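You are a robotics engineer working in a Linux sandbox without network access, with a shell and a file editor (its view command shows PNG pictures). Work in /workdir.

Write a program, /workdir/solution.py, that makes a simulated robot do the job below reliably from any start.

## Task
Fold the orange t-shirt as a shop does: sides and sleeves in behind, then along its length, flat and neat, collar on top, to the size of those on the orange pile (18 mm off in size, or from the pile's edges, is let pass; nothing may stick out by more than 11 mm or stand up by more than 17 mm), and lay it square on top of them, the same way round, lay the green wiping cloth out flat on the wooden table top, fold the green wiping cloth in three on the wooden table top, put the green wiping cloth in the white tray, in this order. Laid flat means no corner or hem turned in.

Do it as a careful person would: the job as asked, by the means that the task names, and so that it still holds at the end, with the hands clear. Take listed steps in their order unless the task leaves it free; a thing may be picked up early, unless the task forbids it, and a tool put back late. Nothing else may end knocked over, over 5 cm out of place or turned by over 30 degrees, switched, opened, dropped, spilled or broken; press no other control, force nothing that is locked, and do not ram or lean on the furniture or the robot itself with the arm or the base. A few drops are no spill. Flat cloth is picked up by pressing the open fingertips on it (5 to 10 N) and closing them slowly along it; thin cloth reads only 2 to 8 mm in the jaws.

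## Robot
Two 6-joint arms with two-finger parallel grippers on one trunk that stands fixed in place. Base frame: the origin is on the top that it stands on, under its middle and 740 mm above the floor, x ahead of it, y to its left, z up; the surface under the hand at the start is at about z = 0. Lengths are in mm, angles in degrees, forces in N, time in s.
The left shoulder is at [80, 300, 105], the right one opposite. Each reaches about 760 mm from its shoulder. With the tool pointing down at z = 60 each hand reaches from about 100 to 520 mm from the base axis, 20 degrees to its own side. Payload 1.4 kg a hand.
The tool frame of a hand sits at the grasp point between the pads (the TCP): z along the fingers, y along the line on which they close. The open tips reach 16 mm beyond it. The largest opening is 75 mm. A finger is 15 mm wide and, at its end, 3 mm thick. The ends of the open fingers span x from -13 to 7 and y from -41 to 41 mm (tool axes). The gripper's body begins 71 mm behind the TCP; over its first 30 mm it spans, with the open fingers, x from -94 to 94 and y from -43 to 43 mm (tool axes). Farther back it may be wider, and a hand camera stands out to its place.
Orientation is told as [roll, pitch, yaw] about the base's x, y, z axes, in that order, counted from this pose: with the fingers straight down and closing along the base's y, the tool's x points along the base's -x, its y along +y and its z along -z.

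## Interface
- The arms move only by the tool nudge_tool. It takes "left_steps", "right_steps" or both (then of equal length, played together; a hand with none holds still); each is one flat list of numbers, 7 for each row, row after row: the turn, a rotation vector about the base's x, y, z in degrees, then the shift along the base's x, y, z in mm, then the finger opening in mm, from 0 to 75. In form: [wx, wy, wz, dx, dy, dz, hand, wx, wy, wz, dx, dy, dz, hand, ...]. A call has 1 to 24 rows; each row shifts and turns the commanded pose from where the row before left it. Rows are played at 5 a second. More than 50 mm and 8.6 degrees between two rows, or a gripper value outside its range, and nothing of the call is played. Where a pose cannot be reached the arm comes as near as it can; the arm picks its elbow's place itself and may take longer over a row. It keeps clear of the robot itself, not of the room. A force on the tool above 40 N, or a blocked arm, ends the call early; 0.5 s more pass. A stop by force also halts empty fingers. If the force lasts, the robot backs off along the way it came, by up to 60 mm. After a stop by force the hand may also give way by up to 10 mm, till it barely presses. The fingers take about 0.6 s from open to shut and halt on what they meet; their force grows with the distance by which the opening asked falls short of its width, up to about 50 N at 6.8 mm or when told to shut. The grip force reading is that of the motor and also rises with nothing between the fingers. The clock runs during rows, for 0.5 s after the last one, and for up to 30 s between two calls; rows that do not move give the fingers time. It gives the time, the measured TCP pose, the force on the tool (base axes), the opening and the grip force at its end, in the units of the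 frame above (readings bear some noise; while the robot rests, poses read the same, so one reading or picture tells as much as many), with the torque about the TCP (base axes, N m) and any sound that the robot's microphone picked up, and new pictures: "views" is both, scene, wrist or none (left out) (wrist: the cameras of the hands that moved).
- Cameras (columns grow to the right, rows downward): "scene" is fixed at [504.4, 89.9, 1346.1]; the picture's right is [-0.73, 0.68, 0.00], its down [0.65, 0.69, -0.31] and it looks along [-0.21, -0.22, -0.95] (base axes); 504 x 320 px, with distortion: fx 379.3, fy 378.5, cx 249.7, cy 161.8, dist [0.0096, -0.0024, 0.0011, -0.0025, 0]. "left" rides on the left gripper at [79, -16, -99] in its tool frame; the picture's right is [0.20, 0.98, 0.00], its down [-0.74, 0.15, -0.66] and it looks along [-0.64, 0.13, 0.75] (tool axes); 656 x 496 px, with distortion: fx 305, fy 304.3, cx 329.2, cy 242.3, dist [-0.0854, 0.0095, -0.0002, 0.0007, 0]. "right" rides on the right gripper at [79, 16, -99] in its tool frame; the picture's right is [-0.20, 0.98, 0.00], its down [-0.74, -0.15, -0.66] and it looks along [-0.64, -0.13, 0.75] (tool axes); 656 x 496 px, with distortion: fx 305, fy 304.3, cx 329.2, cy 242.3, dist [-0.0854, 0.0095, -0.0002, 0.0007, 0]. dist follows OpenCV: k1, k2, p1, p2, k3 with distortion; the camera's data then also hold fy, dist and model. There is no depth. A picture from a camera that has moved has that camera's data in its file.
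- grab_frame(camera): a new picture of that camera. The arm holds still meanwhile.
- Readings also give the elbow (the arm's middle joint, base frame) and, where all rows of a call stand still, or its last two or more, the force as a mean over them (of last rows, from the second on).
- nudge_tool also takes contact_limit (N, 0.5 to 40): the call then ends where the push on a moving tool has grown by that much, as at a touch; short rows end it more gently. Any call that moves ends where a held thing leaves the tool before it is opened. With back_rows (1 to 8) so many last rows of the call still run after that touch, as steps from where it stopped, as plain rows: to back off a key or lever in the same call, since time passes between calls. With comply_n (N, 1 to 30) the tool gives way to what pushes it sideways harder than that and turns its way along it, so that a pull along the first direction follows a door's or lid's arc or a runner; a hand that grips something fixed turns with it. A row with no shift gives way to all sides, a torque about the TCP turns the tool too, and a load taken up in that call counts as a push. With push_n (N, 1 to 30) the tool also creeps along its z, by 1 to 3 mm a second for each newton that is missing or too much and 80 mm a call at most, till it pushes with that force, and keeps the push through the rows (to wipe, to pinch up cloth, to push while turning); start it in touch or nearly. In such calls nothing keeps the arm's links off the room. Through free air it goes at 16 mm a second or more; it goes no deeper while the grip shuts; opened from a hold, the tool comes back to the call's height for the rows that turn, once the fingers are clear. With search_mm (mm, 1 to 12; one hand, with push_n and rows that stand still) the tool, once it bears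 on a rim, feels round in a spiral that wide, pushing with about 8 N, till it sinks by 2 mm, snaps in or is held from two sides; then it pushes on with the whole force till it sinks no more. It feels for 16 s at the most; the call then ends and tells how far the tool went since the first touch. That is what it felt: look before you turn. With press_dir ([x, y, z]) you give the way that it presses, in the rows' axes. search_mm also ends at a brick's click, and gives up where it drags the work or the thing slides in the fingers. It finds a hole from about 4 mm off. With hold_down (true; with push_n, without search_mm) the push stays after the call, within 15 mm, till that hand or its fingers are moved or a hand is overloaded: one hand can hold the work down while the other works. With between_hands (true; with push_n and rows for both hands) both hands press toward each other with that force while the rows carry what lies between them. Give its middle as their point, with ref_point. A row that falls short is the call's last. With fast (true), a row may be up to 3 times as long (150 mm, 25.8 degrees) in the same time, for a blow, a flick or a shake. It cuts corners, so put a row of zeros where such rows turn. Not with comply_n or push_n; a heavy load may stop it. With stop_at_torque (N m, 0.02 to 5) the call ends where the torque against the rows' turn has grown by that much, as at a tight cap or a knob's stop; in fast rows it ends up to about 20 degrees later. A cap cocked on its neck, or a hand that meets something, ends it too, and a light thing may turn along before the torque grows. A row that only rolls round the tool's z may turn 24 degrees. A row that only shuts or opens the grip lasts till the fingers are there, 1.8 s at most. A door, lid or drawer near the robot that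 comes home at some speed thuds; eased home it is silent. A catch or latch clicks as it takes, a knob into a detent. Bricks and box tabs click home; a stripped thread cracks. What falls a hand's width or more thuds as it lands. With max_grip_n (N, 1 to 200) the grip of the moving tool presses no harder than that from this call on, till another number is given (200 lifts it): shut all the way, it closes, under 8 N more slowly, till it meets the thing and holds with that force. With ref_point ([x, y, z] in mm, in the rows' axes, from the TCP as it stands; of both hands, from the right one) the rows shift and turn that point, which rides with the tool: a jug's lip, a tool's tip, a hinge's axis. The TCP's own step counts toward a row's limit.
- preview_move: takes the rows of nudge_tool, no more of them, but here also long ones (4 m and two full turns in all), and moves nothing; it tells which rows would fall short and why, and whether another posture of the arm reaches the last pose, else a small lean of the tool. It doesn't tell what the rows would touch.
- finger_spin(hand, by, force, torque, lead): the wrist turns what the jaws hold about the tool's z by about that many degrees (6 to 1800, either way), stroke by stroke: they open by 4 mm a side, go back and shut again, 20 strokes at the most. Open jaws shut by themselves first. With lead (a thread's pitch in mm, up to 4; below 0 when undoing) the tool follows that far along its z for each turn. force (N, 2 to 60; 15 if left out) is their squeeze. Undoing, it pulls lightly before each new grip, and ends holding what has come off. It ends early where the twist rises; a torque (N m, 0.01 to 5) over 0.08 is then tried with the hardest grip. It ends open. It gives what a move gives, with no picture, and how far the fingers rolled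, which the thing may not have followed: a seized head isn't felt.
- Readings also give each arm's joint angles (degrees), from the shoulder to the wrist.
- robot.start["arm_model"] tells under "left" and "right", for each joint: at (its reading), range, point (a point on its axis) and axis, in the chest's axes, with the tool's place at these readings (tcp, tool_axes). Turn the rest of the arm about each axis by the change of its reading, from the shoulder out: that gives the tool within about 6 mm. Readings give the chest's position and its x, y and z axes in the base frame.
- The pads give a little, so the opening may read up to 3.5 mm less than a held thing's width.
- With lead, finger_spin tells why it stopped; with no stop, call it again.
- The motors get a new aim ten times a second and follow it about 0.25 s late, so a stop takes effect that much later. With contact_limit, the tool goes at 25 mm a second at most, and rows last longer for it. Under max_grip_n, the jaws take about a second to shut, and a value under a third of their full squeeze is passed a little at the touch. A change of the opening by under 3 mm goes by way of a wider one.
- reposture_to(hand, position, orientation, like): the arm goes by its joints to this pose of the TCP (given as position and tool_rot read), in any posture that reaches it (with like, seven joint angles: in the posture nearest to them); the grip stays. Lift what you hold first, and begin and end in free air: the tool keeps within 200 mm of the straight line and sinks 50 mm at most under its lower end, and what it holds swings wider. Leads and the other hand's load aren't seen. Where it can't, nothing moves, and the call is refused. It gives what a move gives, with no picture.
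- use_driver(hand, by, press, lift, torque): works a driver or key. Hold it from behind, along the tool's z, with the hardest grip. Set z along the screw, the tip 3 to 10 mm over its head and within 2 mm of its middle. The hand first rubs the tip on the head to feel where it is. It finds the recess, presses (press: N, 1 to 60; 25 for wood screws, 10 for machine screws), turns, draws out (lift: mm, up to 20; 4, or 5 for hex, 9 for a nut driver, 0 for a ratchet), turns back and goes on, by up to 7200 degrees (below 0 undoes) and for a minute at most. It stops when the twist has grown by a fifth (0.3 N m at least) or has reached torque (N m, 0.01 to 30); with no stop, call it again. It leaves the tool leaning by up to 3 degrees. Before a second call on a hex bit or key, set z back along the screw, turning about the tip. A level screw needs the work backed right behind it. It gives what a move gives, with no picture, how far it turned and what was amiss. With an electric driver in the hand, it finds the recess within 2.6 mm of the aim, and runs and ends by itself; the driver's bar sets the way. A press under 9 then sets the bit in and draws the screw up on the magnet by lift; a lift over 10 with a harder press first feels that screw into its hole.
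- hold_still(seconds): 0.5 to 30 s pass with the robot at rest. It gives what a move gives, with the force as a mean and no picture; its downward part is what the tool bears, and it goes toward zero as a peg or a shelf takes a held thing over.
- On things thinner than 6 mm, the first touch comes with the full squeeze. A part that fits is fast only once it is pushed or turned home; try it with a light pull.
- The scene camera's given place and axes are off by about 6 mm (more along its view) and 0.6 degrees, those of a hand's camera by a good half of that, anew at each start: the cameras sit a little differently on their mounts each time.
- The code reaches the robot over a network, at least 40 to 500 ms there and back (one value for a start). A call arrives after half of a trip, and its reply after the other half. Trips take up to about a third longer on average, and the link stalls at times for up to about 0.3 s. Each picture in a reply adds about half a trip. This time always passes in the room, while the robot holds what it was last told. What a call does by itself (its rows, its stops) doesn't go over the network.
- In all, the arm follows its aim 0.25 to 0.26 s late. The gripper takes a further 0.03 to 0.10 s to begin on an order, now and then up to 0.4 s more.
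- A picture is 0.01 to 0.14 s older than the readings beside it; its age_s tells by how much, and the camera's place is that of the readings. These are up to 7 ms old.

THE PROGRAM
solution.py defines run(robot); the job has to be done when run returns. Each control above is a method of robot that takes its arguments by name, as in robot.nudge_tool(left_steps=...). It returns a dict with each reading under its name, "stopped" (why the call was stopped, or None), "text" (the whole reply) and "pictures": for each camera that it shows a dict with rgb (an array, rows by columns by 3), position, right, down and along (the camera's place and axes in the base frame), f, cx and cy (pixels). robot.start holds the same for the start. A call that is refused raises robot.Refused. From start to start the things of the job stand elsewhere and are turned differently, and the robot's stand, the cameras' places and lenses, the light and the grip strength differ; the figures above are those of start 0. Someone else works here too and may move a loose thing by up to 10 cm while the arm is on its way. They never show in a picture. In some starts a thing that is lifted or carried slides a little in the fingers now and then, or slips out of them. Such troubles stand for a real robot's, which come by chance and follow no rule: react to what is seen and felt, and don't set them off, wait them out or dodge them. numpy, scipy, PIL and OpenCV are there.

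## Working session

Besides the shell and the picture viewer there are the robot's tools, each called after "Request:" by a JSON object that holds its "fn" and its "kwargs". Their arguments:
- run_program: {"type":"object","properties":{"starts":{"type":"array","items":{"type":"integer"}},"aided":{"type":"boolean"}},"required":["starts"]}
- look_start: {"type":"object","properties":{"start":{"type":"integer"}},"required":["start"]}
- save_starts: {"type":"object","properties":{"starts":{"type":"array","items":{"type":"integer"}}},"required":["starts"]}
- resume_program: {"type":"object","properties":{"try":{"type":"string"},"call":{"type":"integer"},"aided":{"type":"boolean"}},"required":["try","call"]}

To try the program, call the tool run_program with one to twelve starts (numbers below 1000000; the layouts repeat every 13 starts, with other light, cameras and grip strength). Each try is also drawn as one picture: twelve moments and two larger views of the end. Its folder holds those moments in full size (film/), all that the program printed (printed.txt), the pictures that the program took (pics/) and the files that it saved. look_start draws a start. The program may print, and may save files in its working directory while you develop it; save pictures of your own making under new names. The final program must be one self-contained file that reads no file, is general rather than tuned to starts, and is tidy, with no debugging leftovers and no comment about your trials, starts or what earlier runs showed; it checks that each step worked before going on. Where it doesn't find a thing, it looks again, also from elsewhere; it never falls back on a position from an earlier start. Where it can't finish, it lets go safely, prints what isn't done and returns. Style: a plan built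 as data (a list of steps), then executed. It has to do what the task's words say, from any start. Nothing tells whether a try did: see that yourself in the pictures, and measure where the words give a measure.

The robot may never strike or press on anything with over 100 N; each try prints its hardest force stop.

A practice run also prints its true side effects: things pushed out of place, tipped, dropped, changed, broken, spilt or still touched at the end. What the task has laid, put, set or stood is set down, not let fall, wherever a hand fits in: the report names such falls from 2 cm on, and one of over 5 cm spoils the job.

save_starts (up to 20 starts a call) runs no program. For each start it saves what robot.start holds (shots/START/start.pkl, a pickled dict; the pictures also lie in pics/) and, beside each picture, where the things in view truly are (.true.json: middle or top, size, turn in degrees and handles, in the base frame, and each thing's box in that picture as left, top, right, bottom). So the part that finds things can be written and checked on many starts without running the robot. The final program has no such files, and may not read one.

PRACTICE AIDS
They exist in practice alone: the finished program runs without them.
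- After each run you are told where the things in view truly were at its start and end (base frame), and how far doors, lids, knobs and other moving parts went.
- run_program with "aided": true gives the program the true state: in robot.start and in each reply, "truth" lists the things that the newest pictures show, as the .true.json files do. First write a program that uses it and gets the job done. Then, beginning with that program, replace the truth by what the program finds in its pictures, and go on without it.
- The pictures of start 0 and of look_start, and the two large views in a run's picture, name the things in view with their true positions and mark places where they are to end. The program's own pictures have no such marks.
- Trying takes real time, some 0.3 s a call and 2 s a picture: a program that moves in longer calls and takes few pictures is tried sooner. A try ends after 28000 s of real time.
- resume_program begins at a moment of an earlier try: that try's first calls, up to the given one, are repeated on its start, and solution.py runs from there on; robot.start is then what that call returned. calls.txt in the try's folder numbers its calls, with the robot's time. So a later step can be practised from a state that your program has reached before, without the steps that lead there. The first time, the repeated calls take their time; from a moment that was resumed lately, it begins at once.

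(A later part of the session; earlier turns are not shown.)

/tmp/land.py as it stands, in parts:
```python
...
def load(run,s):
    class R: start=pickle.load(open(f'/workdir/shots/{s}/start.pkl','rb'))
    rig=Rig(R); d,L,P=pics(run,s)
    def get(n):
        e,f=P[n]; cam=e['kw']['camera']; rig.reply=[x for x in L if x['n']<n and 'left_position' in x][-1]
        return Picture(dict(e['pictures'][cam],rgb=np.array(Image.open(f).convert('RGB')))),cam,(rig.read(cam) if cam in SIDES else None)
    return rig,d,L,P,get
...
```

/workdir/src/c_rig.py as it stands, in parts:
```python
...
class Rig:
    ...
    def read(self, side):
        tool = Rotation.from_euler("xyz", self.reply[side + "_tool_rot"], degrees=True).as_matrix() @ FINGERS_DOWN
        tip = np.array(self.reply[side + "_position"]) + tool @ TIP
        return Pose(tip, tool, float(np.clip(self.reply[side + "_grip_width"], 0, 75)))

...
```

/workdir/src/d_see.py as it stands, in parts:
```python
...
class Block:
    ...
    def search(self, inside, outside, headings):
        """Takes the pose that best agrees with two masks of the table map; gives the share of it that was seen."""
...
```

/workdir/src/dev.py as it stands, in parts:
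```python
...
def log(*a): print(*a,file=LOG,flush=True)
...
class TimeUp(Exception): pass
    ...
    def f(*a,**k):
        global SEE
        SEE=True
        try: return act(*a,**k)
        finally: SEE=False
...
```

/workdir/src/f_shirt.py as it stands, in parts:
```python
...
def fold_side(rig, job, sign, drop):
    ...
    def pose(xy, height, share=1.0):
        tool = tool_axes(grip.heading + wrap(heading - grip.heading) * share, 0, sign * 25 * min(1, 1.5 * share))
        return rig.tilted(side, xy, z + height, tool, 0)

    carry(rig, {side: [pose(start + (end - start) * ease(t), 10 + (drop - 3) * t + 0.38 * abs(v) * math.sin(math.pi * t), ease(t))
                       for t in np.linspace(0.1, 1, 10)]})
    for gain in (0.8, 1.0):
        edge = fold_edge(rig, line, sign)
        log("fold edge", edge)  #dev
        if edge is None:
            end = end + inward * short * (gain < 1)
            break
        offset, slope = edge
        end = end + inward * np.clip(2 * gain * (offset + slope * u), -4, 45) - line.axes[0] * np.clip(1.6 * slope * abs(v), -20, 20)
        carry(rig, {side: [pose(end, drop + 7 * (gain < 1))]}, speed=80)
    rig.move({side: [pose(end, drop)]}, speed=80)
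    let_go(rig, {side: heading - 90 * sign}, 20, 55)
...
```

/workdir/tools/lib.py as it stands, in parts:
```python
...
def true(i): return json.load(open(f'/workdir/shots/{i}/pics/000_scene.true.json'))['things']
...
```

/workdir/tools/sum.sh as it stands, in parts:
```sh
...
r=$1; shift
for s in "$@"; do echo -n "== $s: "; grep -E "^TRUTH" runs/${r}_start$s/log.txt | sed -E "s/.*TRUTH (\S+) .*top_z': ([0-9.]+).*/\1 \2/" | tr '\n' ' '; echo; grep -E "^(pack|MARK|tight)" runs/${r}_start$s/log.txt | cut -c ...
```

```bash
cd /workdir && cat src/h_plan.py src/dev.py src/e14.py src/a_kin.py
```

```text
# ---------------------------------------------------------------- the plan

class Step(NamedTuple):
    """What is to be reached, how, how to see that it is, and whether the next step can undo it."""

    aim: str
    act: Callable
    done: Callable
    tries: int = 3
    fragile: bool = False


PLAN = [
    Step("fold the shirt's left side in", partial(fold_side, sign=1, drop=15), partial(side_is_in, sign=1)),
    Step("fold the shirt's right side in", partial(fold_side, sign=-1, drop=22), partial(side_is_in, sign=-1)),
    Step("bring the shirt within reach of both hands", swing_strip, strip_in_reach, 4, True),
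    Step("fold the shirt along its length", fold_length, is_halved),
    Step("turn the shirt the same way round as the pile", turn_round, is_turned),
    Step("lay the shirt on the pile", stack, is_stacked),
    Step("lay the green cloth out flat", lay_flat, partial(lies_in_thirds, thirds=3), 12, True),
    Step("fold the green cloth in three", fold_in_three, partial(lies_in_thirds, thirds=1), 4, True),
    Step("put the green cloth in the tray", into_tray, is_in_tray, 4),
]


def holds(step, rig, job):
    try:
        return step.done(rig, job)
    except Setback as trouble:
        log("not done:", step.aim, trouble)  #dev
        return False


def execute(plan, rig, job):
    """Works through the steps, going back to one that has come undone. Gives those that are not done."""
    index, tries = 0, [0] * len(plan)
    while index < len(plan):
        step = plan[index]
        if holds(step, rig, job):
            index += 1
        elif index and plan[index - 1].fragile and not holds(plan[index - 1], rig, job):
            index -= 1
        elif tries[index] == step.tries:
            break
        else:
            tries[index] += 1
            log("STEP", step.aim, "call", rig.robot.n, "t", rig.reply["clock"])  #dev
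            try:
                step.act(rig, job)
            except (Setback, rig.robot.Refused) as trouble:
                print(f"Setback in the step '{step.aim}': {trouble}")
                log("SETBACK", trouble)  #dev
                put_down(rig)
    return plan[index:]


def run(robot):
    rig = Rig(robot)
    left_over = execute(PLAN, rig, Job())
    put_down(rig)
    rig.park()
    print("Not done: " + "; ".join(step.aim for step in left_over) if left_over else "All steps are done.")


# ---- development helpers
import pickle, time, os
from PIL import Image
class Spy:
    def __init__(self, robot):
        self._r=robot; self.start=robot.start; self.Refused=robot.Refused; self.log=[]; self.rig=None; self.t0=time.time(); self.n=0
    def __getattr__(self,name):
        f=getattr(self._r,name)
        def g(**kw):
            if PHASE[0]=='green' and time.time()-self.t0>BUDGET[0]: raise TimeUp()
            t=time.time(); r=f(**kw); self.n+=1
            e={k:v for k,v in r.items() if k not in ('pictures',)}
            e['name']=name; e['kw']=kw; e['wall']=time.time()-t; e['n']=self.n
            e['pictures']={c:{k:v for k,v in p.items() if k!='rgb'} for c,p in r.get('pictures',{}).items()}
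            if self.rig: e['aim']={s:(p.tip.copy(),p.tool.copy(),p.opening) for s,p in self.rig.aim.items()}
            self.log.append(e); pickle.dump(self.log,open('log.pkl','wb'))
            return r
        return g
LOG=open('log.txt','a')
def log(*a): print(*a,file=LOG,flush=True)
def begin(robot):
    np.set_printoptions(precision=1,suppress=True,linewidth=200)
    spy=Spy(robot); rig=Rig(spy); spy.rig=rig
    if robot.start['clock']>0:
        for s in SIDES:
            if robot.start[s+'_gripper_force']>10: rig.aim[s].opening=0.0
    return rig
def show(rig,tag,sides=SIDES):
    out=f"{rig.robot.n:3d} {tag:8s} t={rig.reply['clock']:.1f}"
    for s in sides:
        m=rig.read(s); a=rig.aim[s]
        out+=f" |{s[0]} {m.tip} err{m.tip-a.tip} rot{turn_between(a.tool,m.tool)} F{np.array(rig.reply[s+'_force'])} w{rig.reply[s+'_grip_width']}"
    log(out,rig.reply['stopped'] or '',*[l for l in rig.reply['text'].splitlines() if 'out of reach' in l])
def truth(rig,name='orange t-shirt'):
    for t in rig.reply.get('truth',[]):
        if t['name']==name: return t
TOP=Grid((-50,760),(450,-760)[::-1],1.5)
def snap(rig,tag,cam='scene',z=2):
    return rig.look(cam)
def save_top(rig,c,tag,z=2):
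    Image.fromarray(TOP.draw(c,c.rgb,z,cv2.INTER_CUBIC)).save(f'top_{rig.robot.n:03d}_{tag}.png')

def which(robot):
    import glob
    p=robot.start['pictures']['scene']['position']
    return int(min(CAMS,key=lambda k:np.linalg.norm(np.array(CAMS[k])-p)))
CAMS={0: [504.4, 89.9, 1346.1], 1: [657.8, 113.0, 1298.2], 2: [538.9, 39.7, 1346.7], 3: [221.1, 33.4, 1367.3], 4: [371.0, 203.2, 1333.9], 5: [231.8, 300.6, 1301.3], 6: [-83.5, 68.6, 1317.0], 7: [182.2, 162.7, 1345.7], 8: [295.8, 113.9, 1351.2], 9: [238.7, -38.4, 1376.9], 10: [242.8, -23.6, 1384.8], 11: [586.4, 89.8, 1326.5], 12: [473.3, -31.8, 1370.1], 13: [461.3, 89.8, 1353.7], 14: [414.0, 115.2, 1352.2], 15: [185.5, 184.8, 1338.6], 16: [258.2, -22.1, 1375.0], 17: [376.7, 205.4, 1329.9], 18: [323.6, 127.8, 1357.2], 19: [261.7, 149.4, 1353.6], 20: [201.1, 102.3, 1362.0], 21: [164.5, 70.5, 1359.2], 22: [216.5, 106.3, 1353.1], 23: [347.6, 185.0, 1341.0], 24: [416.5, 158.6, 1342.9], 25: [482.9, 178.9, 1326.6], 26: [125.7, 239.5, 1317.8], 27: [359.0, 260.8, 1313.8], 28: [257.8, 142.1, 1353.8], 29: [18.8, 227.9, 1297.1], 30: [507.2, 139.2, 1332.9], 31: [293.5, 139.6, 1355.1], 32: [393.2, 206.7, 1331.2], 33: [217.7, 83.1, 1367.0], 34: [246.1, 135.0, 1347.4], 35: [255.8, 132.2, 1347.1], 36: [252.5, 170.5, 1347.2], 37: [257.2, -9.7, 1384.2], 38: [331.2, 185.3, 1342.0], 39: [373.1, 159.1, 1347.9]}

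def wrist(rig,side,tag):
    c=rig.look(side); Image.fromarray(c.rgb).save(f'w_{rig.robot.n:03d}_{tag}.png'); return c
def report(rig,c):
    save_top(rig,c,'s',3)
    for name in (['orange t-shirt'] if PHASE[0]=='shirt' else ['green wiping cloth']):
        T=truth(rig,name)
        if T: log('TRUTH',rig.robot.n,rig.reply['clock'],{k:v for k,v in T.items() if k in('centre','top_z','own_corners','neck','lies_open')})
PHASE=['shirt']; SEE=False; BUDGET=[1e9]
class TimeUp(Exception): pass
def inspect_pile(rig,job):
    F=job.pile.frame; [wrist(rig,s,'freed') for s in SIDES]
    rig.park({'right':-40})
    rig.travel({'left':rig.pose('left',F.place(-60,0),230,None,75,lean=30)}); c=wrist(rig,'left','piletop')
    rig.travel({'left':rig.pose('left',F.place(-170,60),100,None,75,lean=30)})
    rig.travel({'left':Pose(at_height(F.place(-130,30),120),tool_axes(-10,55),75)}); wrist(rig,'left','pilenear')
    rig.travel({'right':rig.pose('right',F.place(-40,-200),120,60,75)})
    rig.travel({'right':rig.tilted('right',F.place(-20,-170),30,tool_axes(70,30),75)}); wrist(rig,'right','pileside')
    rig.travel({'right':rig.pose('right',F.place(-60,-250),120,40,75)})
def inspect_tray(rig,job):
    rig.park({'right':-40}); rig.travel({'left':rig.pose('left',job.tray.frame.place(30,0),170,-10,75,lean=20)}); wrist(rig,'left','tray')
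def profile(P,F,us=(40,100,170,250,330,410,465)):
    return [[int(round(side_of(P,F,u,sg))) for u in us] for sg in (1,-1)]
def clearance(p): return (p.tcp+HULL@p.tool.T)[:,2].min()
def dump(rig):
    s='right'; A=rig.pose(s,(420,-250),3,0,60)
    rig.travel({s:A.shifted(30*UP)}); rig.move({s:[rig.pressing(s,A,6),rig.pressing(s,A.shifted(.1*UP,0),6)]},grip_speed=80)
    rig.travel({s:rig.pose(s,(560,-250),380,None,0)}); rig.travel({s:rig.pose(s,(800,-290),230,None,0)}); rig.move({s:[rig.aim[s].shifted(UP,60)]},grip_speed=200)
    rig.travel({s:rig.pose(s,(500,-300),200,None,60)})
def untray(rig,job):
    s='left'; A=rig.pose(s,rig.offsets.to_arm(s,job.tray.frame.place(20,-40)),8,0,60)
    rig.travel({s:A.shifted(60*UP)}); rig.move({s:[rig.pressing(s,A,6),rig.pressing(s,A.shifted(.1*UP,0),6)]},grip_speed=80)
    rig.travel({s:rig.pose(s,A.tip[:2]+[40,0],330,None,0)}); rig.travel({s:rig.pose(s,(330,-200),300,None,0)}); rig.move({s:[rig.pose(s,(330,-200),40,None,0)]})
    let_go(rig,{s:90}); job.tray=None; job.green_at=MAT.origin
def vary(plan,name,**kw):
    return [s._replace(act=partial(s.act,**kw)) if getattr(s.act,'func',s.act).__name__==name else s for s in plan]
def seeing(act):
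    def f(*a,**k):
        global SEE
        SEE=True
        try: return act(*a,**k)
        finally: SEE=False
    f.__name__=getattr(act,'func',act).__name__; return f
def greens(rig,job,plan,variants=({},)):
    PHASE[0]='green'; base=dict(G)
    try:
        for k in range(20):
            G.update(base); G.update(variants[k%len(variants)]); log('ROUND',k,variants[k%len(variants)])
            left=execute(plan,rig,job); log('LEFT',[s.aim for s in left],'wall',round(time.time()-rig.robot.t0)); put_down(rig)
            if os.path.exists('/tmp/mock/log.txt') and os.getcwd()=='/tmp/mock': break
            if job.tray is not None: untray(rig,job)
    except TimeUp: log('TIMEUP')

def run(robot):
    global SEE
    rig=begin(robot); n=which(robot); job=Job(); BUDGET[0]=1500
    V={0:dict(),1:dict(kinds=('side','diag')),2:dict(twist=-35),4:dict(kinds=('diag','diag')),5:dict(kinds=('side','skew'),twist=-5),7:dict(pitch=30),
       10:dict(kinds=('side','diag'),scoop=18),12:dict(twist=-35,scoop=38)}
    W={3:{},6:dict(bite=4,inset=15,roll=45,drop=10),8:dict(bite=12,inset=18,speed=400),9:dict(roll=20,drop=18,pitch=25)}
    if n in V:
        if n in (4,12): G['slide_force']=7.5
        plan=vary(PLAN,'stack',**V[n]); log('VARIANT',V[n]); plan[5]=plan[5]._replace(act=seeing(plan[5].act),tries=1)
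        left=execute(plan[:6],rig,job); log('LEFT',[s.aim for s in left],'wall',round(time.time()-rig.robot.t0)); put_down(rig)
        if left and not job.stacked: return
    else:
        find_shirt(rig,job,3); dump(rig); SEE=n in (3,6)
    greens(rig,job,PLAN[6:],[W.get(n,{})])
import math
from functools import partial
from typing import Callable, NamedTuple

import cv2
import numpy as np
from scipy import ndimage, optimize, spatial
from scipy.spatial.transform import Rotation

SIDES = ("left", "right")
UP = np.array([0.0, 0.0, 1.0])


# ---------------------------------------------------------------- geometry

def unit(v):
    v = np.asarray(v, float)
    return v / max(np.linalg.norm(v), 1e-9)


def heading_of(v):
    return math.degrees(math.atan2(v[1], v[0]))


def along(heading):
    return np.array([math.cos(math.radians(heading)), math.sin(math.radians(heading))])


def wrap(angle, period=360.0):
    return (angle + period / 2) % period - period / 2


def at_height(xy, z):
    return np.array([xy[0], xy[1], z], float)


def turn(axis, degrees):
    return Rotation.from_rotvec(unit(axis) * math.radians(degrees)).as_matrix()


def turn_between(a, b):
    """Rotation vector in degrees that takes the axes a to the axes b."""
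    return Rotation.from_matrix(b @ a.T).as_rotvec(degrees=True)


FINGERS_DOWN = np.diag([-1.0, 1.0, -1.0])


def tool_axes(heading, lean=0.0, roll=0.0):
    """Fingers down, closing across `heading`; the tips lean toward it, and roll toward its left."""
    return turn(UP, heading) @ turn([1, 0, 0], roll) @ turn([0, 1, 0], -lean) @ FINGERS_DOWN


# -------------------------------------------------------------- kinematics

TIP = np.array([-3.0, 0.0, 16.0])


class Arm:
    """Closed-form model of one arm. Poses are those of the point between the fingertips."""

    JOINTS = (0, 1, 3, 4, 5, 6)
    STIFFNESS = np.array([80.0, 80.0, 80.0, 10.0, 10.0, 10.0])

    def __init__(self, side, start):
        model = start["arm_model"][side]
        points = np.array(model["point"]) + np.array(start["chest position"])
        axes = np.array(model["tool_axes"]).T
        self.mirror = np.diag([1.0, -1.0 if side == "left" else 1.0, 1.0])
        self.base = np.array([points[0][0], points[0][1], points[1][2]])
        self.offset = np.linalg.norm(points[1][:2] - points[0][:2])
        self.upper = np.linalg.norm(points[3] - points[1])
        self.fore = np.linalg.norm(points[4] - points[3])
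        fore = points[4] - points[3]
        self.crook = model["at"][1] + model["at"][3] - math.degrees(math.atan2(np.hypot(*fore[:2]), fore[2]))
        wrist = points[6] + axes[:, 2] * ((points[5] - points[6]) @ axes[:, 2])
        self.link = np.linalg.norm(wrist - points[4])
        tcp = np.array(model["tcp"]) + np.array(start["chest position"])
        self.hand = axes.T @ (tcp - wrist) * [1, 0, 1] + TIP
        self.limits = np.array([model["range"][j] for j in self.JOINTS], float)

    def frames(self, q):
        """Points on the six joint axes, the axes, the tip and the tool's axes."""
        a1, a2, a3, a4, a5, a6 = np.radians(q)
        out = np.array([math.cos(a1), math.sin(a1), 0.0])
        across = np.array([-math.sin(a1), math.cos(a1), 0.0])
        ray = lambda angle: math.sin(angle) * out + math.cos(angle) * UP
        shoulder = self.offset * out
        elbow = shoulder + self.upper * ray(a2)
        knuckle = elbow + self.fore * ray(a2 + a3 - math.radians(self.crook))
        wrist = knuckle + self.link * ray(a2 + a3 + a4)
        z = math.sin(a5) * ray(a2 + a3 + a4) + math.cos(a5) * across
        hinge = ray(a2 + a3 + a4 + math.pi / 2)
        x = math.cos(a6) * hinge + math.sin(a6) * np.cross(z, hinge)
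        m = self.mirror
        tool = np.column_stack([m @ x, np.cross(m @ z, m @ x), m @ z])
        points = np.array([0 * UP, shoulder, elbow, knuckle, wrist, wrist]) @ m + self.base
        axes = np.array([UP, across, across, across, hinge, z]) @ m * m[1, 1]
        return points, axes, points[4] + tool @ self.hand, tool

    def solve(self, tip, tool):
        """Joint angles for a pose, and the margin (degrees, or mm of stretch) that the first five joints have left."""
        m = self.mirror
        wrist = m @ (tip - tool @ self.hand - self.base)
        x, z = m @ tool[:, 0], m @ tool[:, 2]
        a1 = math.atan2(wrist[1], wrist[0])
        out = np.array([math.cos(a1), math.sin(a1), 0.0])
        across = np.array([-math.sin(a1), math.cos(a1), 0.0])
        pitch = math.atan2(z @ out, z[2]) % (2 * math.pi)
        a5 = math.acos(np.clip(z @ across, -1, 1))
        hinge = math.cos(pitch) * out - math.sin(pitch) * UP
        a6 = math.atan2(x @ np.cross(z, hinge), x @ hinge)
        r = wrist @ out - self.link * math.sin(pitch) - self.offset
        h = wrist[2] - self.link * math.cos(pitch)
        span = math.hypot(r, h)
        bend = math.acos(np.clip((span ** 2 - self.upper ** 2 - self.fore ** 2) / (2 * self.upper * self.fore), -1, 1))
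        a2 = math.atan2(r, h) - math.atan2(self.fore * math.sin(bend), self.upper + self.fore * math.cos(bend))
        a3 = bend + math.radians(self.crook)
        q = np.degrees([a1, a2, a3, pitch - a2 - a3, a5, a6])
        room = np.minimum(q - self.limits[:, 0], self.limits[:, 1] - q)
        return q, min(room[:5].min(), self.upper + self.fore - span)

    def jacobian(self, q):
        points, axes, tip, _ = self.frames(q)
        return np.vstack([np.cross(axes, tip - points).T / 1000, axes.T])

    def pushing(self, tip, tool, force):
        """The pose to command so that the soft joints, held at the given pose, push with `force`."""
        q, _ = self.solve(tip, tool)
        torque = self.jacobian(q)[:3].T @ force
        return self.frames(q + np.degrees(torque / self.STIFFNESS))[2:]

    def easy_lean(self, tip, heading, roll=0.0, least=0.0, most=90.0, margin=8.0):
        """The smallest lean from `least` on at which the pose is reached with a margin, else the best one."""
        leans = np.arange(least, most + 0.1, 2.0)
        margins = np.array([self.solve(tip, tool_axes(heading, lean, roll))[1] for lean in leans])
        return leans[np.argmax(np.minimum(margins, margin))]

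    def eased(self, tip, tool, margin=6.0):
        """The tool's axes, tilted away from the shoulder no more than the arm needs to get there."""
        hand, ray, best, most = unit(tool @ self.hand), unit(tip - self.base), tool, -math.inf
        for tilt in np.arange(0, math.degrees(math.acos(min(hand @ ray, 1))) + 1, 1.5):
            tilted = turn(np.cross(hand, ray), tilt) @ tool
            if tilt and (tip - tilted @ self.hand - self.base)[:2] @ unit(ray[:2]) < 60:
                break
            room = self.solve(tip, tilted)[1]
            if room >= margin:
                return tilted
            if room > most:
                best, most = tilted, room
        return best

    def nearest(self, tip, tool, margin=2.5):
        """The pose itself if it is within reach, else one close to it that is."""
        tool = self.eased(tip, tool, margin)
        q, room = self.solve(tip, tool)
        low, high = self.limits[:, 0] + margin, self.limits[:, 1] - margin
        if room >= margin and low[5] <= q[5] <= high[5]:
            return tip, tool
        low[2] = self.crook + 11
        return self.frames(np.clip(q, low, high))[2:]

    def outward(self, point):
        return heading_of(np.asarray(point)[:2] - self.base[:2])
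```

```bash
cd /workdir && cat tools/phase.py tools/wr.py tools/miss.py /tmp/ps.py /tmp/ev.py /tmp/land.py tools/build.sh; ls tools; ls runs/020_start3 | tr '\n' ' ' | cut -c1-3000
```

```text
import sys,glob,re,os
from PIL import Image, ImageDraw
# phase.py RUN shirt|green W COLS box starts...
run,ph,w,cols=sys.argv[1],sys.argv[2],int(sys.argv[3]),int(sys.argv[4]); x0,x1,y0,y1=map(float,sys.argv[5].split(','))
box=[int(v/1.5) for v in (450-y1,760-x1,450-y0,760-x0)]; h=int(w*(box[3]-box[1])/(box[2]-box[0])); cells=[]
skip=int(os.environ.get('SKIP',0)); mx=int(os.environ.get('MAX',99))
for s in sys.argv[6:]:
    d=f'/workdir/runs/{run}_start{s}'; t=open(d+'/log.txt').read()
    m=re.search(r'STEP lay the green cloth out flat call (\d+)',t); g=int(m.group(1)) if m else 9999
    m=re.search(r'STEP '+os.environ.get('FROM','')+r'.*? call (\d+)',t); f0=int(m.group(1)) if m else 0
    fs=[f for f in sorted(glob.glob(d+'/top_*.png')) if (int(f.split('top_')[1][:3])>=g)==(ph=='green') and int(f.split('top_')[1][:3])>=f0][skip:skip+mx]
    cells+=fs+[None]*(-len(fs)%cols)
W=Image.new('RGB',(w*cols,h*(len(cells)//cols)))
for k,f in enumerate(cells):
    if f:
        im=Image.open(f).crop(box).resize((w,h),Image.LANCZOS)
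        ImageDraw.Draw(im).text((3,3),f.split('/')[-2][9:]+' '+f.split('/')[-1][4:-4],fill=(0,0,255)); W.paste(im,(w*(k%cols),h*(k//cols)))
W.save('/workdir/v/a.png'); print(W.size)
import sys,glob,os
from PIL import Image, ImageDraw
# wr.py RUN W COLS tags(comma) starts... ; wrist pictures turned upright, upper part only
run,w,cols,tags=sys.argv[1],int(sys.argv[2]),int(sys.argv[3]),sys.argv[4].split(','); H=int(os.environ.get('H',330)); h=int(w*H/656); cells=[]
for s in sys.argv[5:]:
    fs=[f for f in sorted(glob.glob(f'/workdir/runs/{run}_start{s}/w_*.png')) if f[:-4].split('_')[-1] in tags][int(os.environ.get('SKIP',0)):][:int(os.environ.get('MAX',cols))]
    cells+=fs+[None]*(-len(fs)%cols)
W=Image.new('RGB',(w*cols,h*(len(cells)//cols)))
for k,f in enumerate(cells):
    if f:
        im=Image.open(f).crop((0,0,656,H)).rotate(180).resize((w,h),Image.LANCZOS).point(lambda v:int(255*(v/255)**0.75))
        ImageDraw.Draw(im).text((3,3),f.split('/')[-2][9:]+' '+f.split('/')[-1][2:-4],fill=(0,0,255)); W.paste(im,(w*(k%cols),h*(k//cols)))
W.save('/workdir/v/a.png'); print(W.size)
import sys,re,glob,os
from PIL import Image, ImageDraw
# miss.py RUN side(l|r|lr) miss|hit MAX starts... ; press/shut pairs
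run,sides,kind,mx=sys.argv[1:5]; cells=[]
for s in sys.argv[5:]:
    d=f'/workdir/runs/{run}_start{s}'; fs={int(f.split('w_')[1][:3]):f for f in glob.glob(d+'/w_*.png')}; cur={}
    for l in open(d+'/log.txt'):
        m=re.match(r' *(\d+) (press|shut|held) ',l)
        if not m: continue
        hands=re.findall(r'\|(\w) .*? w([\d.]+)',l)
        for k,(h,w) in enumerate(hands):
            if m[2]=='held':
                if h in sides and (float(w)>.6)==(kind=='hit') and cur.get((h,'press')): cells+=[(cur[h,'press'],f'{s} {m[1]} {h} w{w}'),(cur.get((h,'shut')),'')]
            else: cur[h,m[2]]=fs.get(int(m[1])+1+k)
cells=cells[2*int(os.environ.get('SKIP',0)):][:2*int(mx)]
W=Image.new('RGB',(8*240,200*((len(cells)+7)//8)))
for k,(f,t) in enumerate(cells):
    if f:
        im=Image.open(f).crop((228,130,428,297)).rotate(180).resize((240,200),Image.LANCZOS).point(lambda v:int(255*(v/255)**0.7)); ImageDraw.Draw(im).text((3,3),t,fill=(255,255,0)); W.paste(im,(240*(k%8),200*(k//8)))
W.save('/workdir/v/a.png'); print(W.size)
import re,sys,glob,collections,numpy as np
for run in sys.argv[1:]:
    st=collections.defaultdict(list)
    for f in sorted(glob.glob(f'/workdir/runs/{run}_start*/log.txt')):
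        green=False; e={}; n={'left':0,'right':0}
        for l in open(f):
            if l.startswith('STEP'): green='green' in l
            if not green: continue
            m=re.match(r"edge (\w+) (?:.* tool \[(.*?)\])?",l)
            if m: e[m[1]]=np.degrees(np.arccos(min(1,-float(m[2].split(",")[2])))) if m[2] else 0
            if ' held ' in l:
                for s,w in re.findall(r'\|(\w) .*? w([\d.]+)',l):
                    s='left' if s=='l' else 'right'
                    if s in e: st[(s,'steep' if e[s]<15 else 'lean' if e[s]<30 else 'far',min(n[s],2))].append(float(w)>.6); n[s]=0 if float(w)>.6 else n[s]+1
            if l.startswith('SETB'): n={'left':0,'right':0}
    print(run,{k:f'{sum(v)}/{len(v)}' for k,v in sorted(st.items())})
import re,sys,glob,numpy as np
# green events: slips, tail reach, with context
for f in sorted(glob.glob(f'/workdir/runs/{sys.argv[1]}_start*/log.txt')):
    L=open(f).read().splitlines()
    for k,l in enumerate(L):
        if l.startswith('SETBACK') and 'shut on nothing' not in l:
            held=[x for x in L[:k] if ' held ' in x][-1]; prev=[x for x in L[:k] if re.match(r'(tail|taut|lay| *\d+ carry)',x)][-2:]
            sh=lambda x: re.sub(r' +',' ',re.sub(r' (err|rot|F)\[[^]]*\]','',x))[:95]
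            print(f.split('/')[-2][9:],l[8:50],'<<',re.findall(r'\|(\w) .*? w([\d.]+)',held),*map(sh,prev),sep=' ; ')
import sys; sys.path.insert(0,'/tmp')
import pickle,numpy as np,cv2,re
from PIL import Image
from pk import pics
for f in 'a_kin b_cam c_rig d_see e_hand'.split(): exec(open(f'/workdir/src/{f}.py').read())
np.set_printoptions(precision=1,suppress=True,linewidth=200)
def load(run,s):
    class R: start=pickle.load(open(f'/workdir/shots/{s}/start.pkl','rb'))
    rig=Rig(R); d,L,P=pics(run,s)
    def get(n):
        e,f=P[n]; cam=e['kw']['camera']; rig.reply=[x for x in L if x['n']<n and 'left_position' in x][-1]
        return Picture(dict(e['pictures'][cam],rgb=np.array(Image.open(f).convert('RGB')))),cam,(rig.read(cam) if cam in SIDES else None)
    return rig,d,L,P,get
if __name__=='__main__':
    ok=0
    for n in range(0):
        class R: start=pickle.load(open(f'/workdir/shots/{n}/start.pkl','rb'))
        rig=Rig(R); r=[Picture(R.start['pictures'][s]).mount_error(rig.read(s)) for s in SIDES]
        print(n,*[None if v is None else v for v in r],end=' | ')
    for s in (3,6,2):
        rig,d,L,P,get=load('020',s); M={'left':[],'right':[]}; N={'left':0,'right':0}
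        for n in P:
            if P[n][0]['kw']['camera'] in SIDES and get(n)[2].opening>20:
                p,cam,h=get(n); m=p.mount_error(h); N[cam]+=1
                if m is not None: M[cam].append(m)
        print(); print(s,{c:(len(M[c]),N[c],np.median(M[c],0),np.std(M[c],0)) for c in SIDES})
#!/bin/bash
# usage: build.sh files...  (concatenates src parts into solution.py)
cd /workdir/src; cat "$@" > ../solution.py; python3 -m py_compile ../solution.py && echo built; rm -rf ../__pycache__; date
build.sh
col.py
crops.py
flex.py
grips.py
lib.py
miss.py
mock.py
mont.py
phase.py
pick.py
pinches.py
reach.py
seq.py
sum.sh
t1.py
t2.py
t3.py
t4.py
t5.py
t6.py
t7.py
t8.py
t9.py
timing.py
tops.py
txt.py
wr.py
calls.txt film film.png log.pkl log.txt pics printed.txt solution.py top_002_s.png top_010_s.png top_023_s.png top_037_s.png top_042_s.png top_081_s.png top_117_s.png top_120_s.png top_157_s.png top_162_s.png top_179_s.png top_182_s.png top_198_s.png top_201_s.png top_238_s.png top_254_s.png top_259_s.png top_299_s.png top_342_s.png top_360_s.png top_373_s.png top_396_s.png top_430_s.png top_433_s.png top_451_s.png top_454_s.png top_467_s.png top_481_s.png top_496_s.png top_499_s.png top_512_s.png top_515_s.png w_015_press.png w_017_shut.png w_029_press.png w_031_shut.png w_048_press.png w_049_press.png w_051_shut.png w_052_shut.png w_060_press.png w_061_press.png w_063_shut.png w_064_shut.png w_072_press.png w_073_press.png w_075_shut.png w_076_shut.png w_087_press.png w_088_press.png w_090_shut.png w_091_shut.png w_098_press.png w_100_shut.png w_107_press.png w_109_shut.png w_126_press.png w_127_press.png w_129_shut.png w_130_shut.png w_137_press.png w_139_shut.png w_146_press.png w_148_shut.png w_168_press.png w_169_press.png w_171_shut.png w_172_shut.png w_188_press.png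 w_189_press.png w_191_shut.png w_192_shut.png w_207_press.png w_208_press.png w_210_shut.png w_211_shut.png w_218_press.png w_220_shut.png w_227_press.png w_229_shut.png w_244_press.png w_245_press.png w_247_shut.png w_248_shut.png w_255_glaid.png w_256_glaid.png w_265_press.png w_266_press.png w_268_shut.png w_269_shut.png w_277_press.png w_278_press.png w_280_shut.png w_281_shut.png w_288_press.png w_290_shut.png w_305_press.png w_306_press.png w_308_shut.png w_309_shut.png w_317_press.png w_318_press.png w_320_shut.png w_321_shut.png w_329_press.png w_330_press.png w_332_shut.png w_333_shut.png w_348_press.png w_349_press.png w_351_shut.png w_352_shut.png w_365_press.png w_367_shut.png w_379_press.png w_381_shut.png w_388_press.png w_390_shut.png w_401_press.png w_403_shut.png w_410_press.png w_412_shut.png w_419_press.png w_421_shut.png w_438_press.png w_440_shut.png w_459_press.png w_461_shut.png w_473_press.png w_475_shut.png w_486_press.png w_488_shut.png w_504_press.png w_506_shut.png 
```

```bash
cd /workdir && grep -n -B4 "meet the other" runs/020_start*/log.txt | cut -c1-330 | head -30; for s in 0 1 2 4 5 10; do grep TRUTH runs/020_start$s/log.txt | grep neck | tail -1 | cut -c1-400; done
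```

```text
runs/020_start0/log.txt-236-239 press    t=314.1 |l [165.6  -6.    4.2] err[ 1.7 -2.8  9.8] rot[-1.  -0.4 -0. ] F[-0.7 -0.7  5.6] w32.2 |r [362.  -38.4   0.8] err[ 1.7  3.4 10. ] rot[ 0.8 -0.4  0.7] F[0.5 2.3 2. ] w31.7 
runs/020_start0/log.txt-237-240 shut     t=315.9 |l [186.5  -2.1   4.8] err[-2.4 -0.9 12.5] rot[-0.4  0.3  0.1] F[-1.1 -1.   7.5] w1.8 |r [367.7 -17.3   1. ] err[-0.8 -1.5 12.2] rot[ 0.3 -0.   0.8] F[-1.6 -2.1  3.6] w5.3 
runs/020_start0/log.txt-238-241 held     t=317.2 |l [183.    0.3   8.4] err[ 0.4  4.6 -3.4] rot[ 1.2 -0.2  0.1] F[-1.   0.5 -0.9] w1.8 |r [366.7 -18.9   9.1] err[ 0.6  1.  -3.7] rot[-0.1  0.6  0.7] F[ 0.3  1.1 -1. ] w0.9 
runs/020_start0/log.txt-239-lay 1 flips True slant 73 {'left': (-85, 7), 'right': (-14, -64)}
runs/020_start0/log.txt:240:242 carry    t=318.4 |l [181.7  -8.8 107.6] err[0. 0. 0.] rot[0. 0. 0.] F[-1.2  2.4 -1.1] w1.9 |r [361.3 -33.8 109.6] err[0. 0. 0.] rot[0. 0. 0.] F[-1.4 -0.9 -1.5] w0.9  left hand out of reach, approached as far as the arm can: row 2 (row 2: the arm would meet the other arm; short by 5.0 mm and 0.0 de
runs/020_start0/log.txt:241:SETBACK left hand out of reach, approached as far as the arm can: row 2 (row 2: the arm would meet the other arm; short by 5.0 mm and 0.0 degrees)
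--
runs/020_start10/log.txt-307-298 shut     t=446.9 |l [ 481.1 -131.2    8.5] err[ 29.3 -16.9  47.9] rot[-5.4 -7.8  0.6] F[ 2.9 -0.3  8.5] w1.9 
runs/020_start10/log.txt-308-299 held     t=448.0 |l [ 482.9 -130.3   10.7] err[-0.1 -0.5 -5.4] rot[-0.   0.1 -0.3] F[-0.9  1.9  0.7] w1.9 
runs/020_start10/log.txt-309-lay 1 flips True slant -93 {'left': (-42, 144), 'right': (-84, 6)}
runs/020_start10/log.txt-310-300 carry    t=451.9 |l [ 193.8 -231.5  429.7] err[ 34.7 -43.4  41.7] rot[-13.   -4.2   5.8] F[  6.4 -18.8   4.3] w1.9 |r [ 247.4 -441.8  484.8] err[22.1 78.9 28. ] rot[ 1.6 -7.3 11.5] F[-2.6 18.5 -6.6] w1.8 
runs/020_start10/log.txt:311:301 carry    t=453.2 |l [ 180.6 -217.7  396.7] err[0. 0. 0.] rot[0. 0. 0.] F[ 2.9 -8.3  2.2] w1.9 |r [ 224.7 -426.   427.1] err[0. 0. 0.] rot[0. 0. 0.] F[-3.3  6.6 -0.2] w1.8  right hand out of reach, approached as far as the arm can: row 3 (row 3: the arm would meet the other arm; short by 11.0 mm a
runs/020_start10/log.txt:312:SETBACK right hand out of reach, approached as far as the arm can: row 3 (row 3: the arm would meet the other arm; short by 11.0 mm and 3.0 degrees)
TRUTH 98 130.5 {'centre': [551.0, 115.0, 50.0], 'top_z': 78.0, 'own_corners': [[407.0, 66.0, 47.0], [430.0, 219.0, 43.0], [491.0, 136.0, 46.0], [480.0, 77.0, 50.0]], 'lies_open': 0.32, 'neck': [451.0, 113.0, 49.0]}
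TRUTH 96 132.9 {'centre': [551.0, 141.0, 47.0], 'top_z': 78.0, 'own_corners': [[448.0, 32.0, 35.0], [396.0, 188.0, 59.0], [461.0, 176.0, 54.0], [497.0, 143.0, 47.0]], 'lies_open': 0.3, 'neck': [448.0, 108.0, 48.0]}
TRUTH 110 146.3 {'centre': [631.0, 145.0, 40.0], 'top_z': 73.0, 'own_corners': [[518.0, 76.0, 4.0], [495.0, 229.0, 55.0], [583.0, 144.0, 46.0], [585.0, 168.0, 55.0]], 'lies_open': 0.26, 'neck': [528.0, 105.0, 47.0]}
TRUTH 93 144.2 {'centre': [586.0, 121.0, 51.0], 'top_z': 76.0, 'own_corners': [[463.0, 29.0, 52.0], [457.0, 229.0, 55.0], [511.0, 147.0, 55.0], [510.0, 67.0, 53.0]], 'lies_open': 0.32, 'neck': [478.0, 101.0, 47.0]}
TRUTH 95 142.5 {'centre': [584.0, 164.0, 51.0], 'top_z': 77.0, 'own_corners': [[485.0, 50.0, 57.0], [438.0, 244.0, 43.0], [503.0, 192.0, 46.0], [522.0, 144.0, 48.0]], 'lies_open': 0.31, 'neck': [475.0, 146.0, 48.0]}
TRUTH 96 151.2 {'centre': [572.0, 224.0, 52.0], 'top_z': 79.0, 'own_corners': [[458.0, 132.0, 51.0], [429.0, 283.0, 52.0], [500.0, 264.0, 48.0], [514.0, 221.0, 47.0]], 'lies_open': 0.31, 'neck': [469.0, 207.0, 47.0]}
```

```bash
cd /workdir && python3 -c "
import json
d=json.load(open('shots/0/pics/000_scene.true.json'))
for t in (d if isinstance(d,list) else d.get('things',d)): print(t)
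" 2>&1 | cut -c1-600; for s in 0 1 2 4 5 7 10 12; do echo $s $(grep -E "^TRUTH.*neck|^STEP" runs/020_start$s/log.txt | sed -E "s/.*'top_z': ([0-9]+).*/\1/; s/STEP (.{22}).*/|\1|/" | head -24); done
```

```text
{'name': 'orange t-shirt', 'centre': [423.0, -229.0, 2.0], 'corners': [[301.0, 48.0, 3.0], [291.0, -501.0, 3.0], [679.0, -416.0, 3.0], [686.0, -51.0, 2.0]], 'top_z': 7.0, 'own_corners': [[686.0, -51.0, 2.0], [679.0, -416.0, 3.0], [291.0, -501.0, 3.0], [301.0, 48.0, 3.0]], 'lies_open': 1.0, 'neck': [199.0, -225.0, 2.0], 'box': [123, 123, 289, 287]}
{'name': 'green wiping cloth', 'centre': [230.0, -614.0, 20.0], 'corners': [[108.0, -598.0, 4.0], [243.0, -724.0, 3.0], [349.0, -575.0, 15.0], [232.0, -532.0, 22.0]], 'top_z': 58.0, 'own_corners': [[243.0, -724.0, 3.0], [199.0, -675.0, 1.0], [108.0, -598.0, 4.0], [307.0, -653.0, 1.0]], 'lies_open': 0.28, 'box': [162, 71, 211, 118]}
{'name': 'wooden table top', 'top': [340.0, -159.0, 0.0], 'size': [1192.0, 790.0], 'yaw': 90.0}
{'name': 'wiper tray', 'top': [265.0, 266.0, 4.0], 'size': [304.0, 174.0], 'yaw': 76.0}
{'name': 'white tray', 'centre': [265.0, 266.0, 13.0], 'size': [310.0, 180.0, 25.0], 'yaw': 76.0, 'tilt': 0, 'foot_top_z': [0.0, 25.0], 'box': [296, 219, 390, 318]}
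{'name': 'folded orange t-shirt', 'centre': [554.0, 129.0, 31.0], 'size': [215.0, 244.0, 21.0], 'yaw': 83.0, 'tilt': 0, 'foot_top_z': [21.0, 41.0], 'box': [209, 257, 294, 325]}
{'name': 'folded orange t-shirt', 'centre': [557.0, 143.0, 10.0], 'size': [215.0, 244.0, 21.0], 'yaw': 80.0, 'tilt': 0, 'foot_top_z': [-2.0, 22.0], 'box': [214, 308, 293, 325]}
0 7 |fold the shirt's left | 50 49 29 |fold the shirt's right| 50 46 29 |bring the shirt within| 26 |fold the shirt along i| 42 |turn the shirt the sam| 41 |lay the shirt on the p| 319 90 78 |lay the green cloth ou| |lay the green cloth ou| |lay the green cloth ou| |lay the green cloth ou| |lay the green cloth ou|
1 7 |fold the shirt's left | 56 56 26 |fold the shirt's right| 49 42 26 |bring the shirt within| 25 |fold the shirt along i| 41 |turn the shirt the sam| 38 |lay the shirt on the p| 318 84 78 |lay the green cloth ou| |lay the green cloth ou| |lay the green cloth ou| |lay the green cloth ou| |lay the green cloth ou|
2 7 |fold the shirt's left | 48 46 29 |fold the shirt's right| 44 44 36 |bring the shirt within| 36 |fold the shirt along i| 43 |turn the shirt the sam| 41 |lay the shirt on the p| 341 121 73 |lay the green cloth ou| |lay the green cloth ou| |lay the green cloth ou| |lay the green cloth ou| |lay the green cloth ou|
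4 7 |fold the shirt's left | 49 45 26 |fold the shirt's right| 51 27 |bring the shirt within| 27 |fold the shirt along i| 44 |turn the shirt the sam| 43 |lay the shirt on the p| 310 79 76 |lay the green cloth ou| |lay the green cloth ou| |lay the green cloth ou| |lay the green cloth ou| |lay the green cloth ou| |lay the green cloth ou|
5 7 |fold the shirt's left | 46 44 38 |fold the shirt's right| 51 58 |bring the shirt within| 58 |fold the shirt along i| 39 |turn the shirt the sam| 37 |lay the shirt on the p| 306 79 77 |lay the green cloth ou| |lay the green cloth ou| |lay the green cloth ou| |lay the green cloth ou| |lay the green cloth ou| |lay the green cloth ou|
7 7 |fold the shirt's left | 56 47 29 |fold the shirt's right| 49 49 38 |bring the shirt within| 38 |fold the shirt along i| 48 |turn the shirt the sam| 45 |lay the shirt on the p|
10 7 |fold the shirt's left | 47 41 28 |fold the shirt's right| 51 49 37 |bring the shirt within| 37 |fold the shirt along i| 38 |turn the shirt the sam| 35 |lay the shirt on the p| 326 125 79 |lay the green cloth ou| |lay the green cloth ou| |lay the green cloth ou| |lay the green cloth ou| |lay the green cloth ou|
12 7 |fold the shirt's left | 46 39 28 |fold the shirt's right| 57 56 28 |bring the shirt within| 28 |fold the shirt along i| 39 |turn the shirt the sam| 37 |lay the shirt on the p| 314
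```

```bash
cd /workdir && H=420 python3 tools/wr.py 020 480 3 piletop,pilenear,pileside 0 4 5 10
```

```text
(1440, 1228)
```

View /workdir/v/a.png

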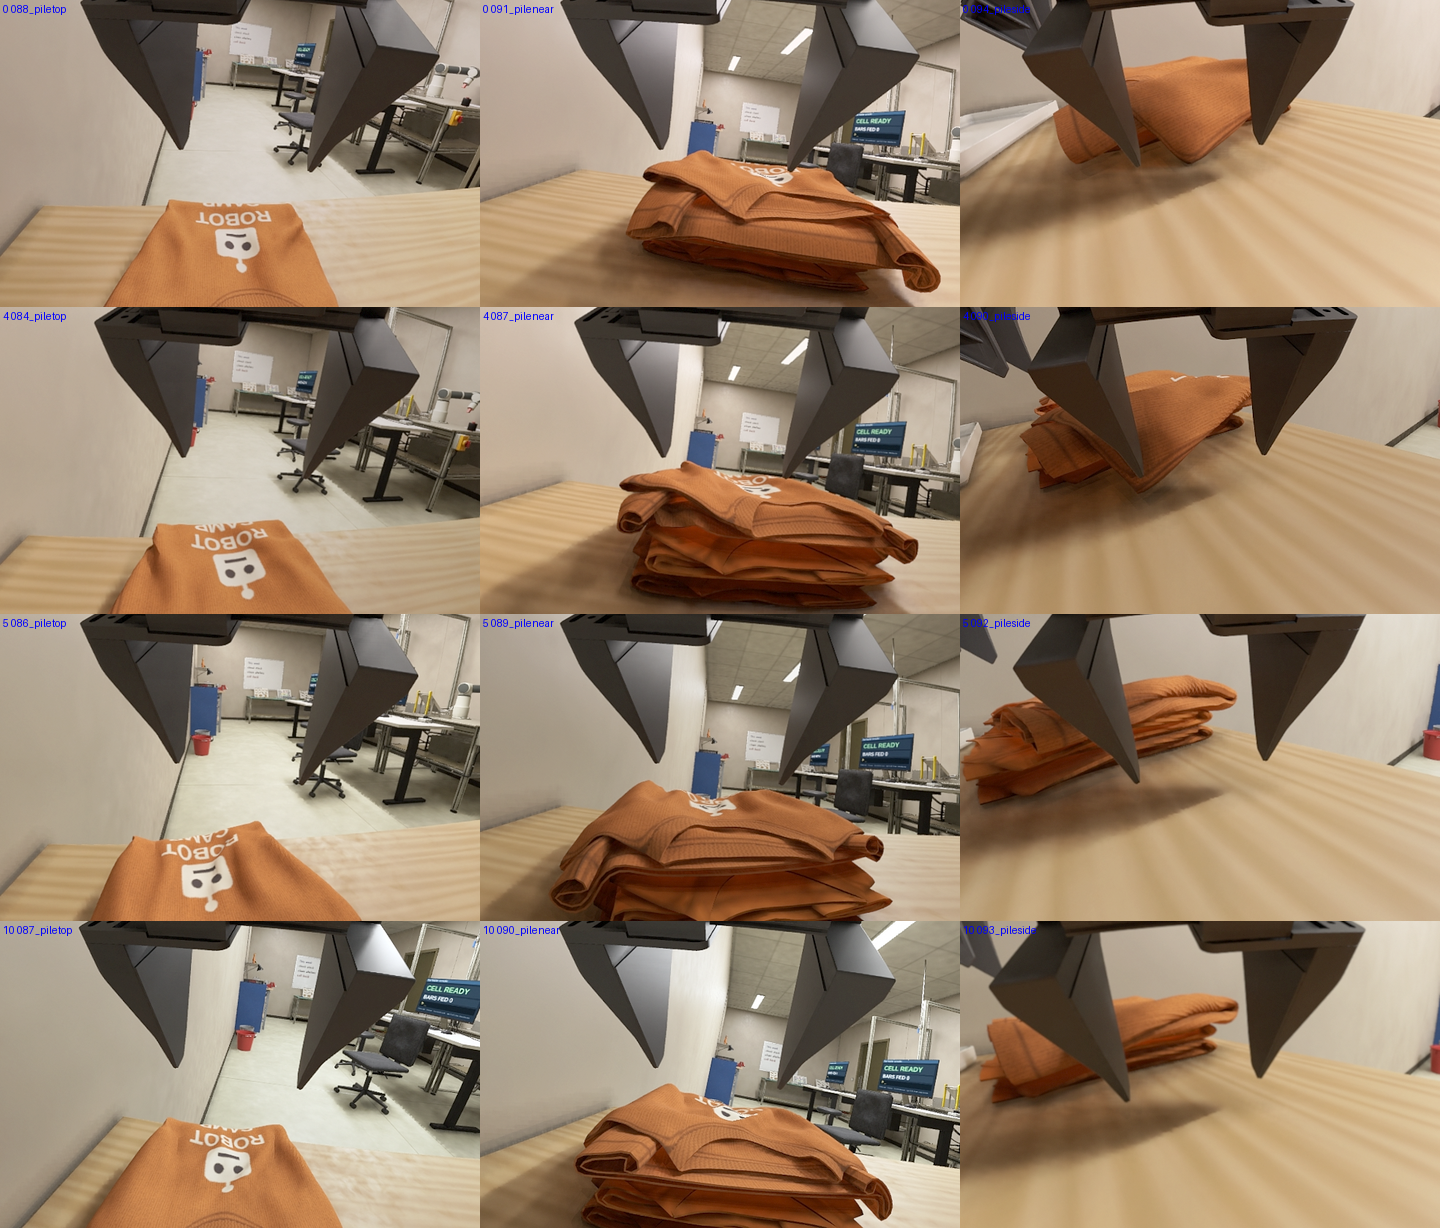

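```bash
cd /workdir && for s in 0 1 2 4 5 7 10 12; do echo $s $(grep -E "^strip" runs/020_start$s/log.txt | tail -1 | sed 's/.*far [0-9]* //'; grep -E "^packet" runs/020_start$s/log.txt | sed -n '1p;$p' | sed 's/packet \[[^]]*\]//'; grep "^fold edge" runs/020_start$s/log.txt | sed -E 's/np.float64//g; s/([0-9]\.[0-9]{2})[0-9]*/\1/g;s/fold edge//'); done; cat > /tmp/tv.py <<'E'
import sys,glob,re
from PIL import Image,ImageDraw
import numpy as np
# strips, halved, turned, stacked crops
run=sys.argv[1]; S=sys.argv[2:]; W=Image.new('RGB',(235*len(S),370+3*235))
for k,s in enumerate(S):
    d=f'/workdir/runs/{run}_start{s}'; t=open(d+'/log.txt').read(); tops={int(f.split('top_')[1][:3]):f for f in glob.glob(d+'/top_*.png')}
    tr={int(a):eval(b)['centre'] for a,b in re.findall(r'TRUTH (\d+) [\d.]+ (\{.*neck.*\})',t)}
    def at(step):
        m=re.search('STEP '+step+r'.*? call (\d+)',t); return max(n for n in tops if n<=int(m[1])) if m else None
    y=0
    ns=[at('fold the shirt along'),at('turn the shirt'),at('lay the shirt'),max(tr) if tr else None]
    for n,h in zip(ns,(370,235,235,235)):
        if n in tr:
            c=tr[n]; cx,cy=(450-c[1])/1.5,(760-c[0])/1.5
            im=Image.open(tops[n]).crop((int(cx-117),int(cy-h/2),int(cx+118),int(cy+h/2))); ImageDraw.Draw(im).text((2,2),f'{s} {n}',fill=(0,0,255)); W.paste(im,(235*k,y))
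        y+=h
W.save('/workdir/v/a.png')
E
python3 /tmp/tv.py 020 0 1 2 4 5 7 10 12
```

```text
0 [[99, 100, 98, 100, 102, 101, 95], [99, 101, 100, 99, 100, 102, 104]] 12.2 494 203 0.99 -168.4 243 215 0.97 ((0.46), (0.00)) ((0.55), (-0.00)) ((-4.87), (0.03)) ((0.09), (0.00))
1 [[102, 100, 96, 99, 103, 104, 102], [95, 98, 101, 101, 101, 103, 105]] 18.8 489 204 0.99 -168.1 247 215 0.97 ((-0.20), (0.00)) ((0.08), (0.00)) ((2.14), (0.01)) ((1.31), (0.00))
2 [[96, 97, 94, 96, 99, 100, 97], [92, 97, 98, 98, 98, 99, 100]] 16.5 490 197 0.99 -168.9 244 214 0.96 ((-5.21), (0.00)) ((-4.89), (0.00)) ((-0.56), (0.02)) ((1.28), (0.00))
4 [[110, 107, 100, 100, 103, 108, 105], [101, 103, 103, 103, 103, 105, 107]] 14.9 486 213 0.99 -177.6 243 226 0.96 ((6.30), (0.02)) ((1.53), (0.00)) None
5 [[103, 104, 97, 103, 106, 106, 104], [100, 103, 103, 103, 103, 108, 109]] 20.2 487 211 0.99 -170.9 242 222 0.97 ((7.05), (0.02)) ((0.93), (0.01)) None
7 [[99, 98, 95, 98, 102, 104, 99], [93, 98, 99, 99, 100, 104, 105]] 20.6 494 202 0.99 -167.5 250 212 0.98 ((-6.95), (0.03)) ((-5.31), (0.01)) ((0.19), (0.03)) ((-2.29), (0.01))
10 [[103, 101, 98, 102, 104, 104, 103], [98, 103, 102, 103, 103, 104, 105]] 19.9 493 208 0.99 -168.5 250 220 0.95 ((12.82), (0.03)) ((4.47), (-0.00)) ((-5.15), (0.03)) ((-1.90), (0.01))
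12 [[104, 100, 95, 97, 101, 102, 98], [97, 98, 100, 98, 98, 101, 101]] 13.8 489 203 0.99 -171.0 249 214 0.96 ((11.25), (0.01)) ((3.24), (0.00)) ((-1.27), (0.03)) ((-1.77), (0.02))
```

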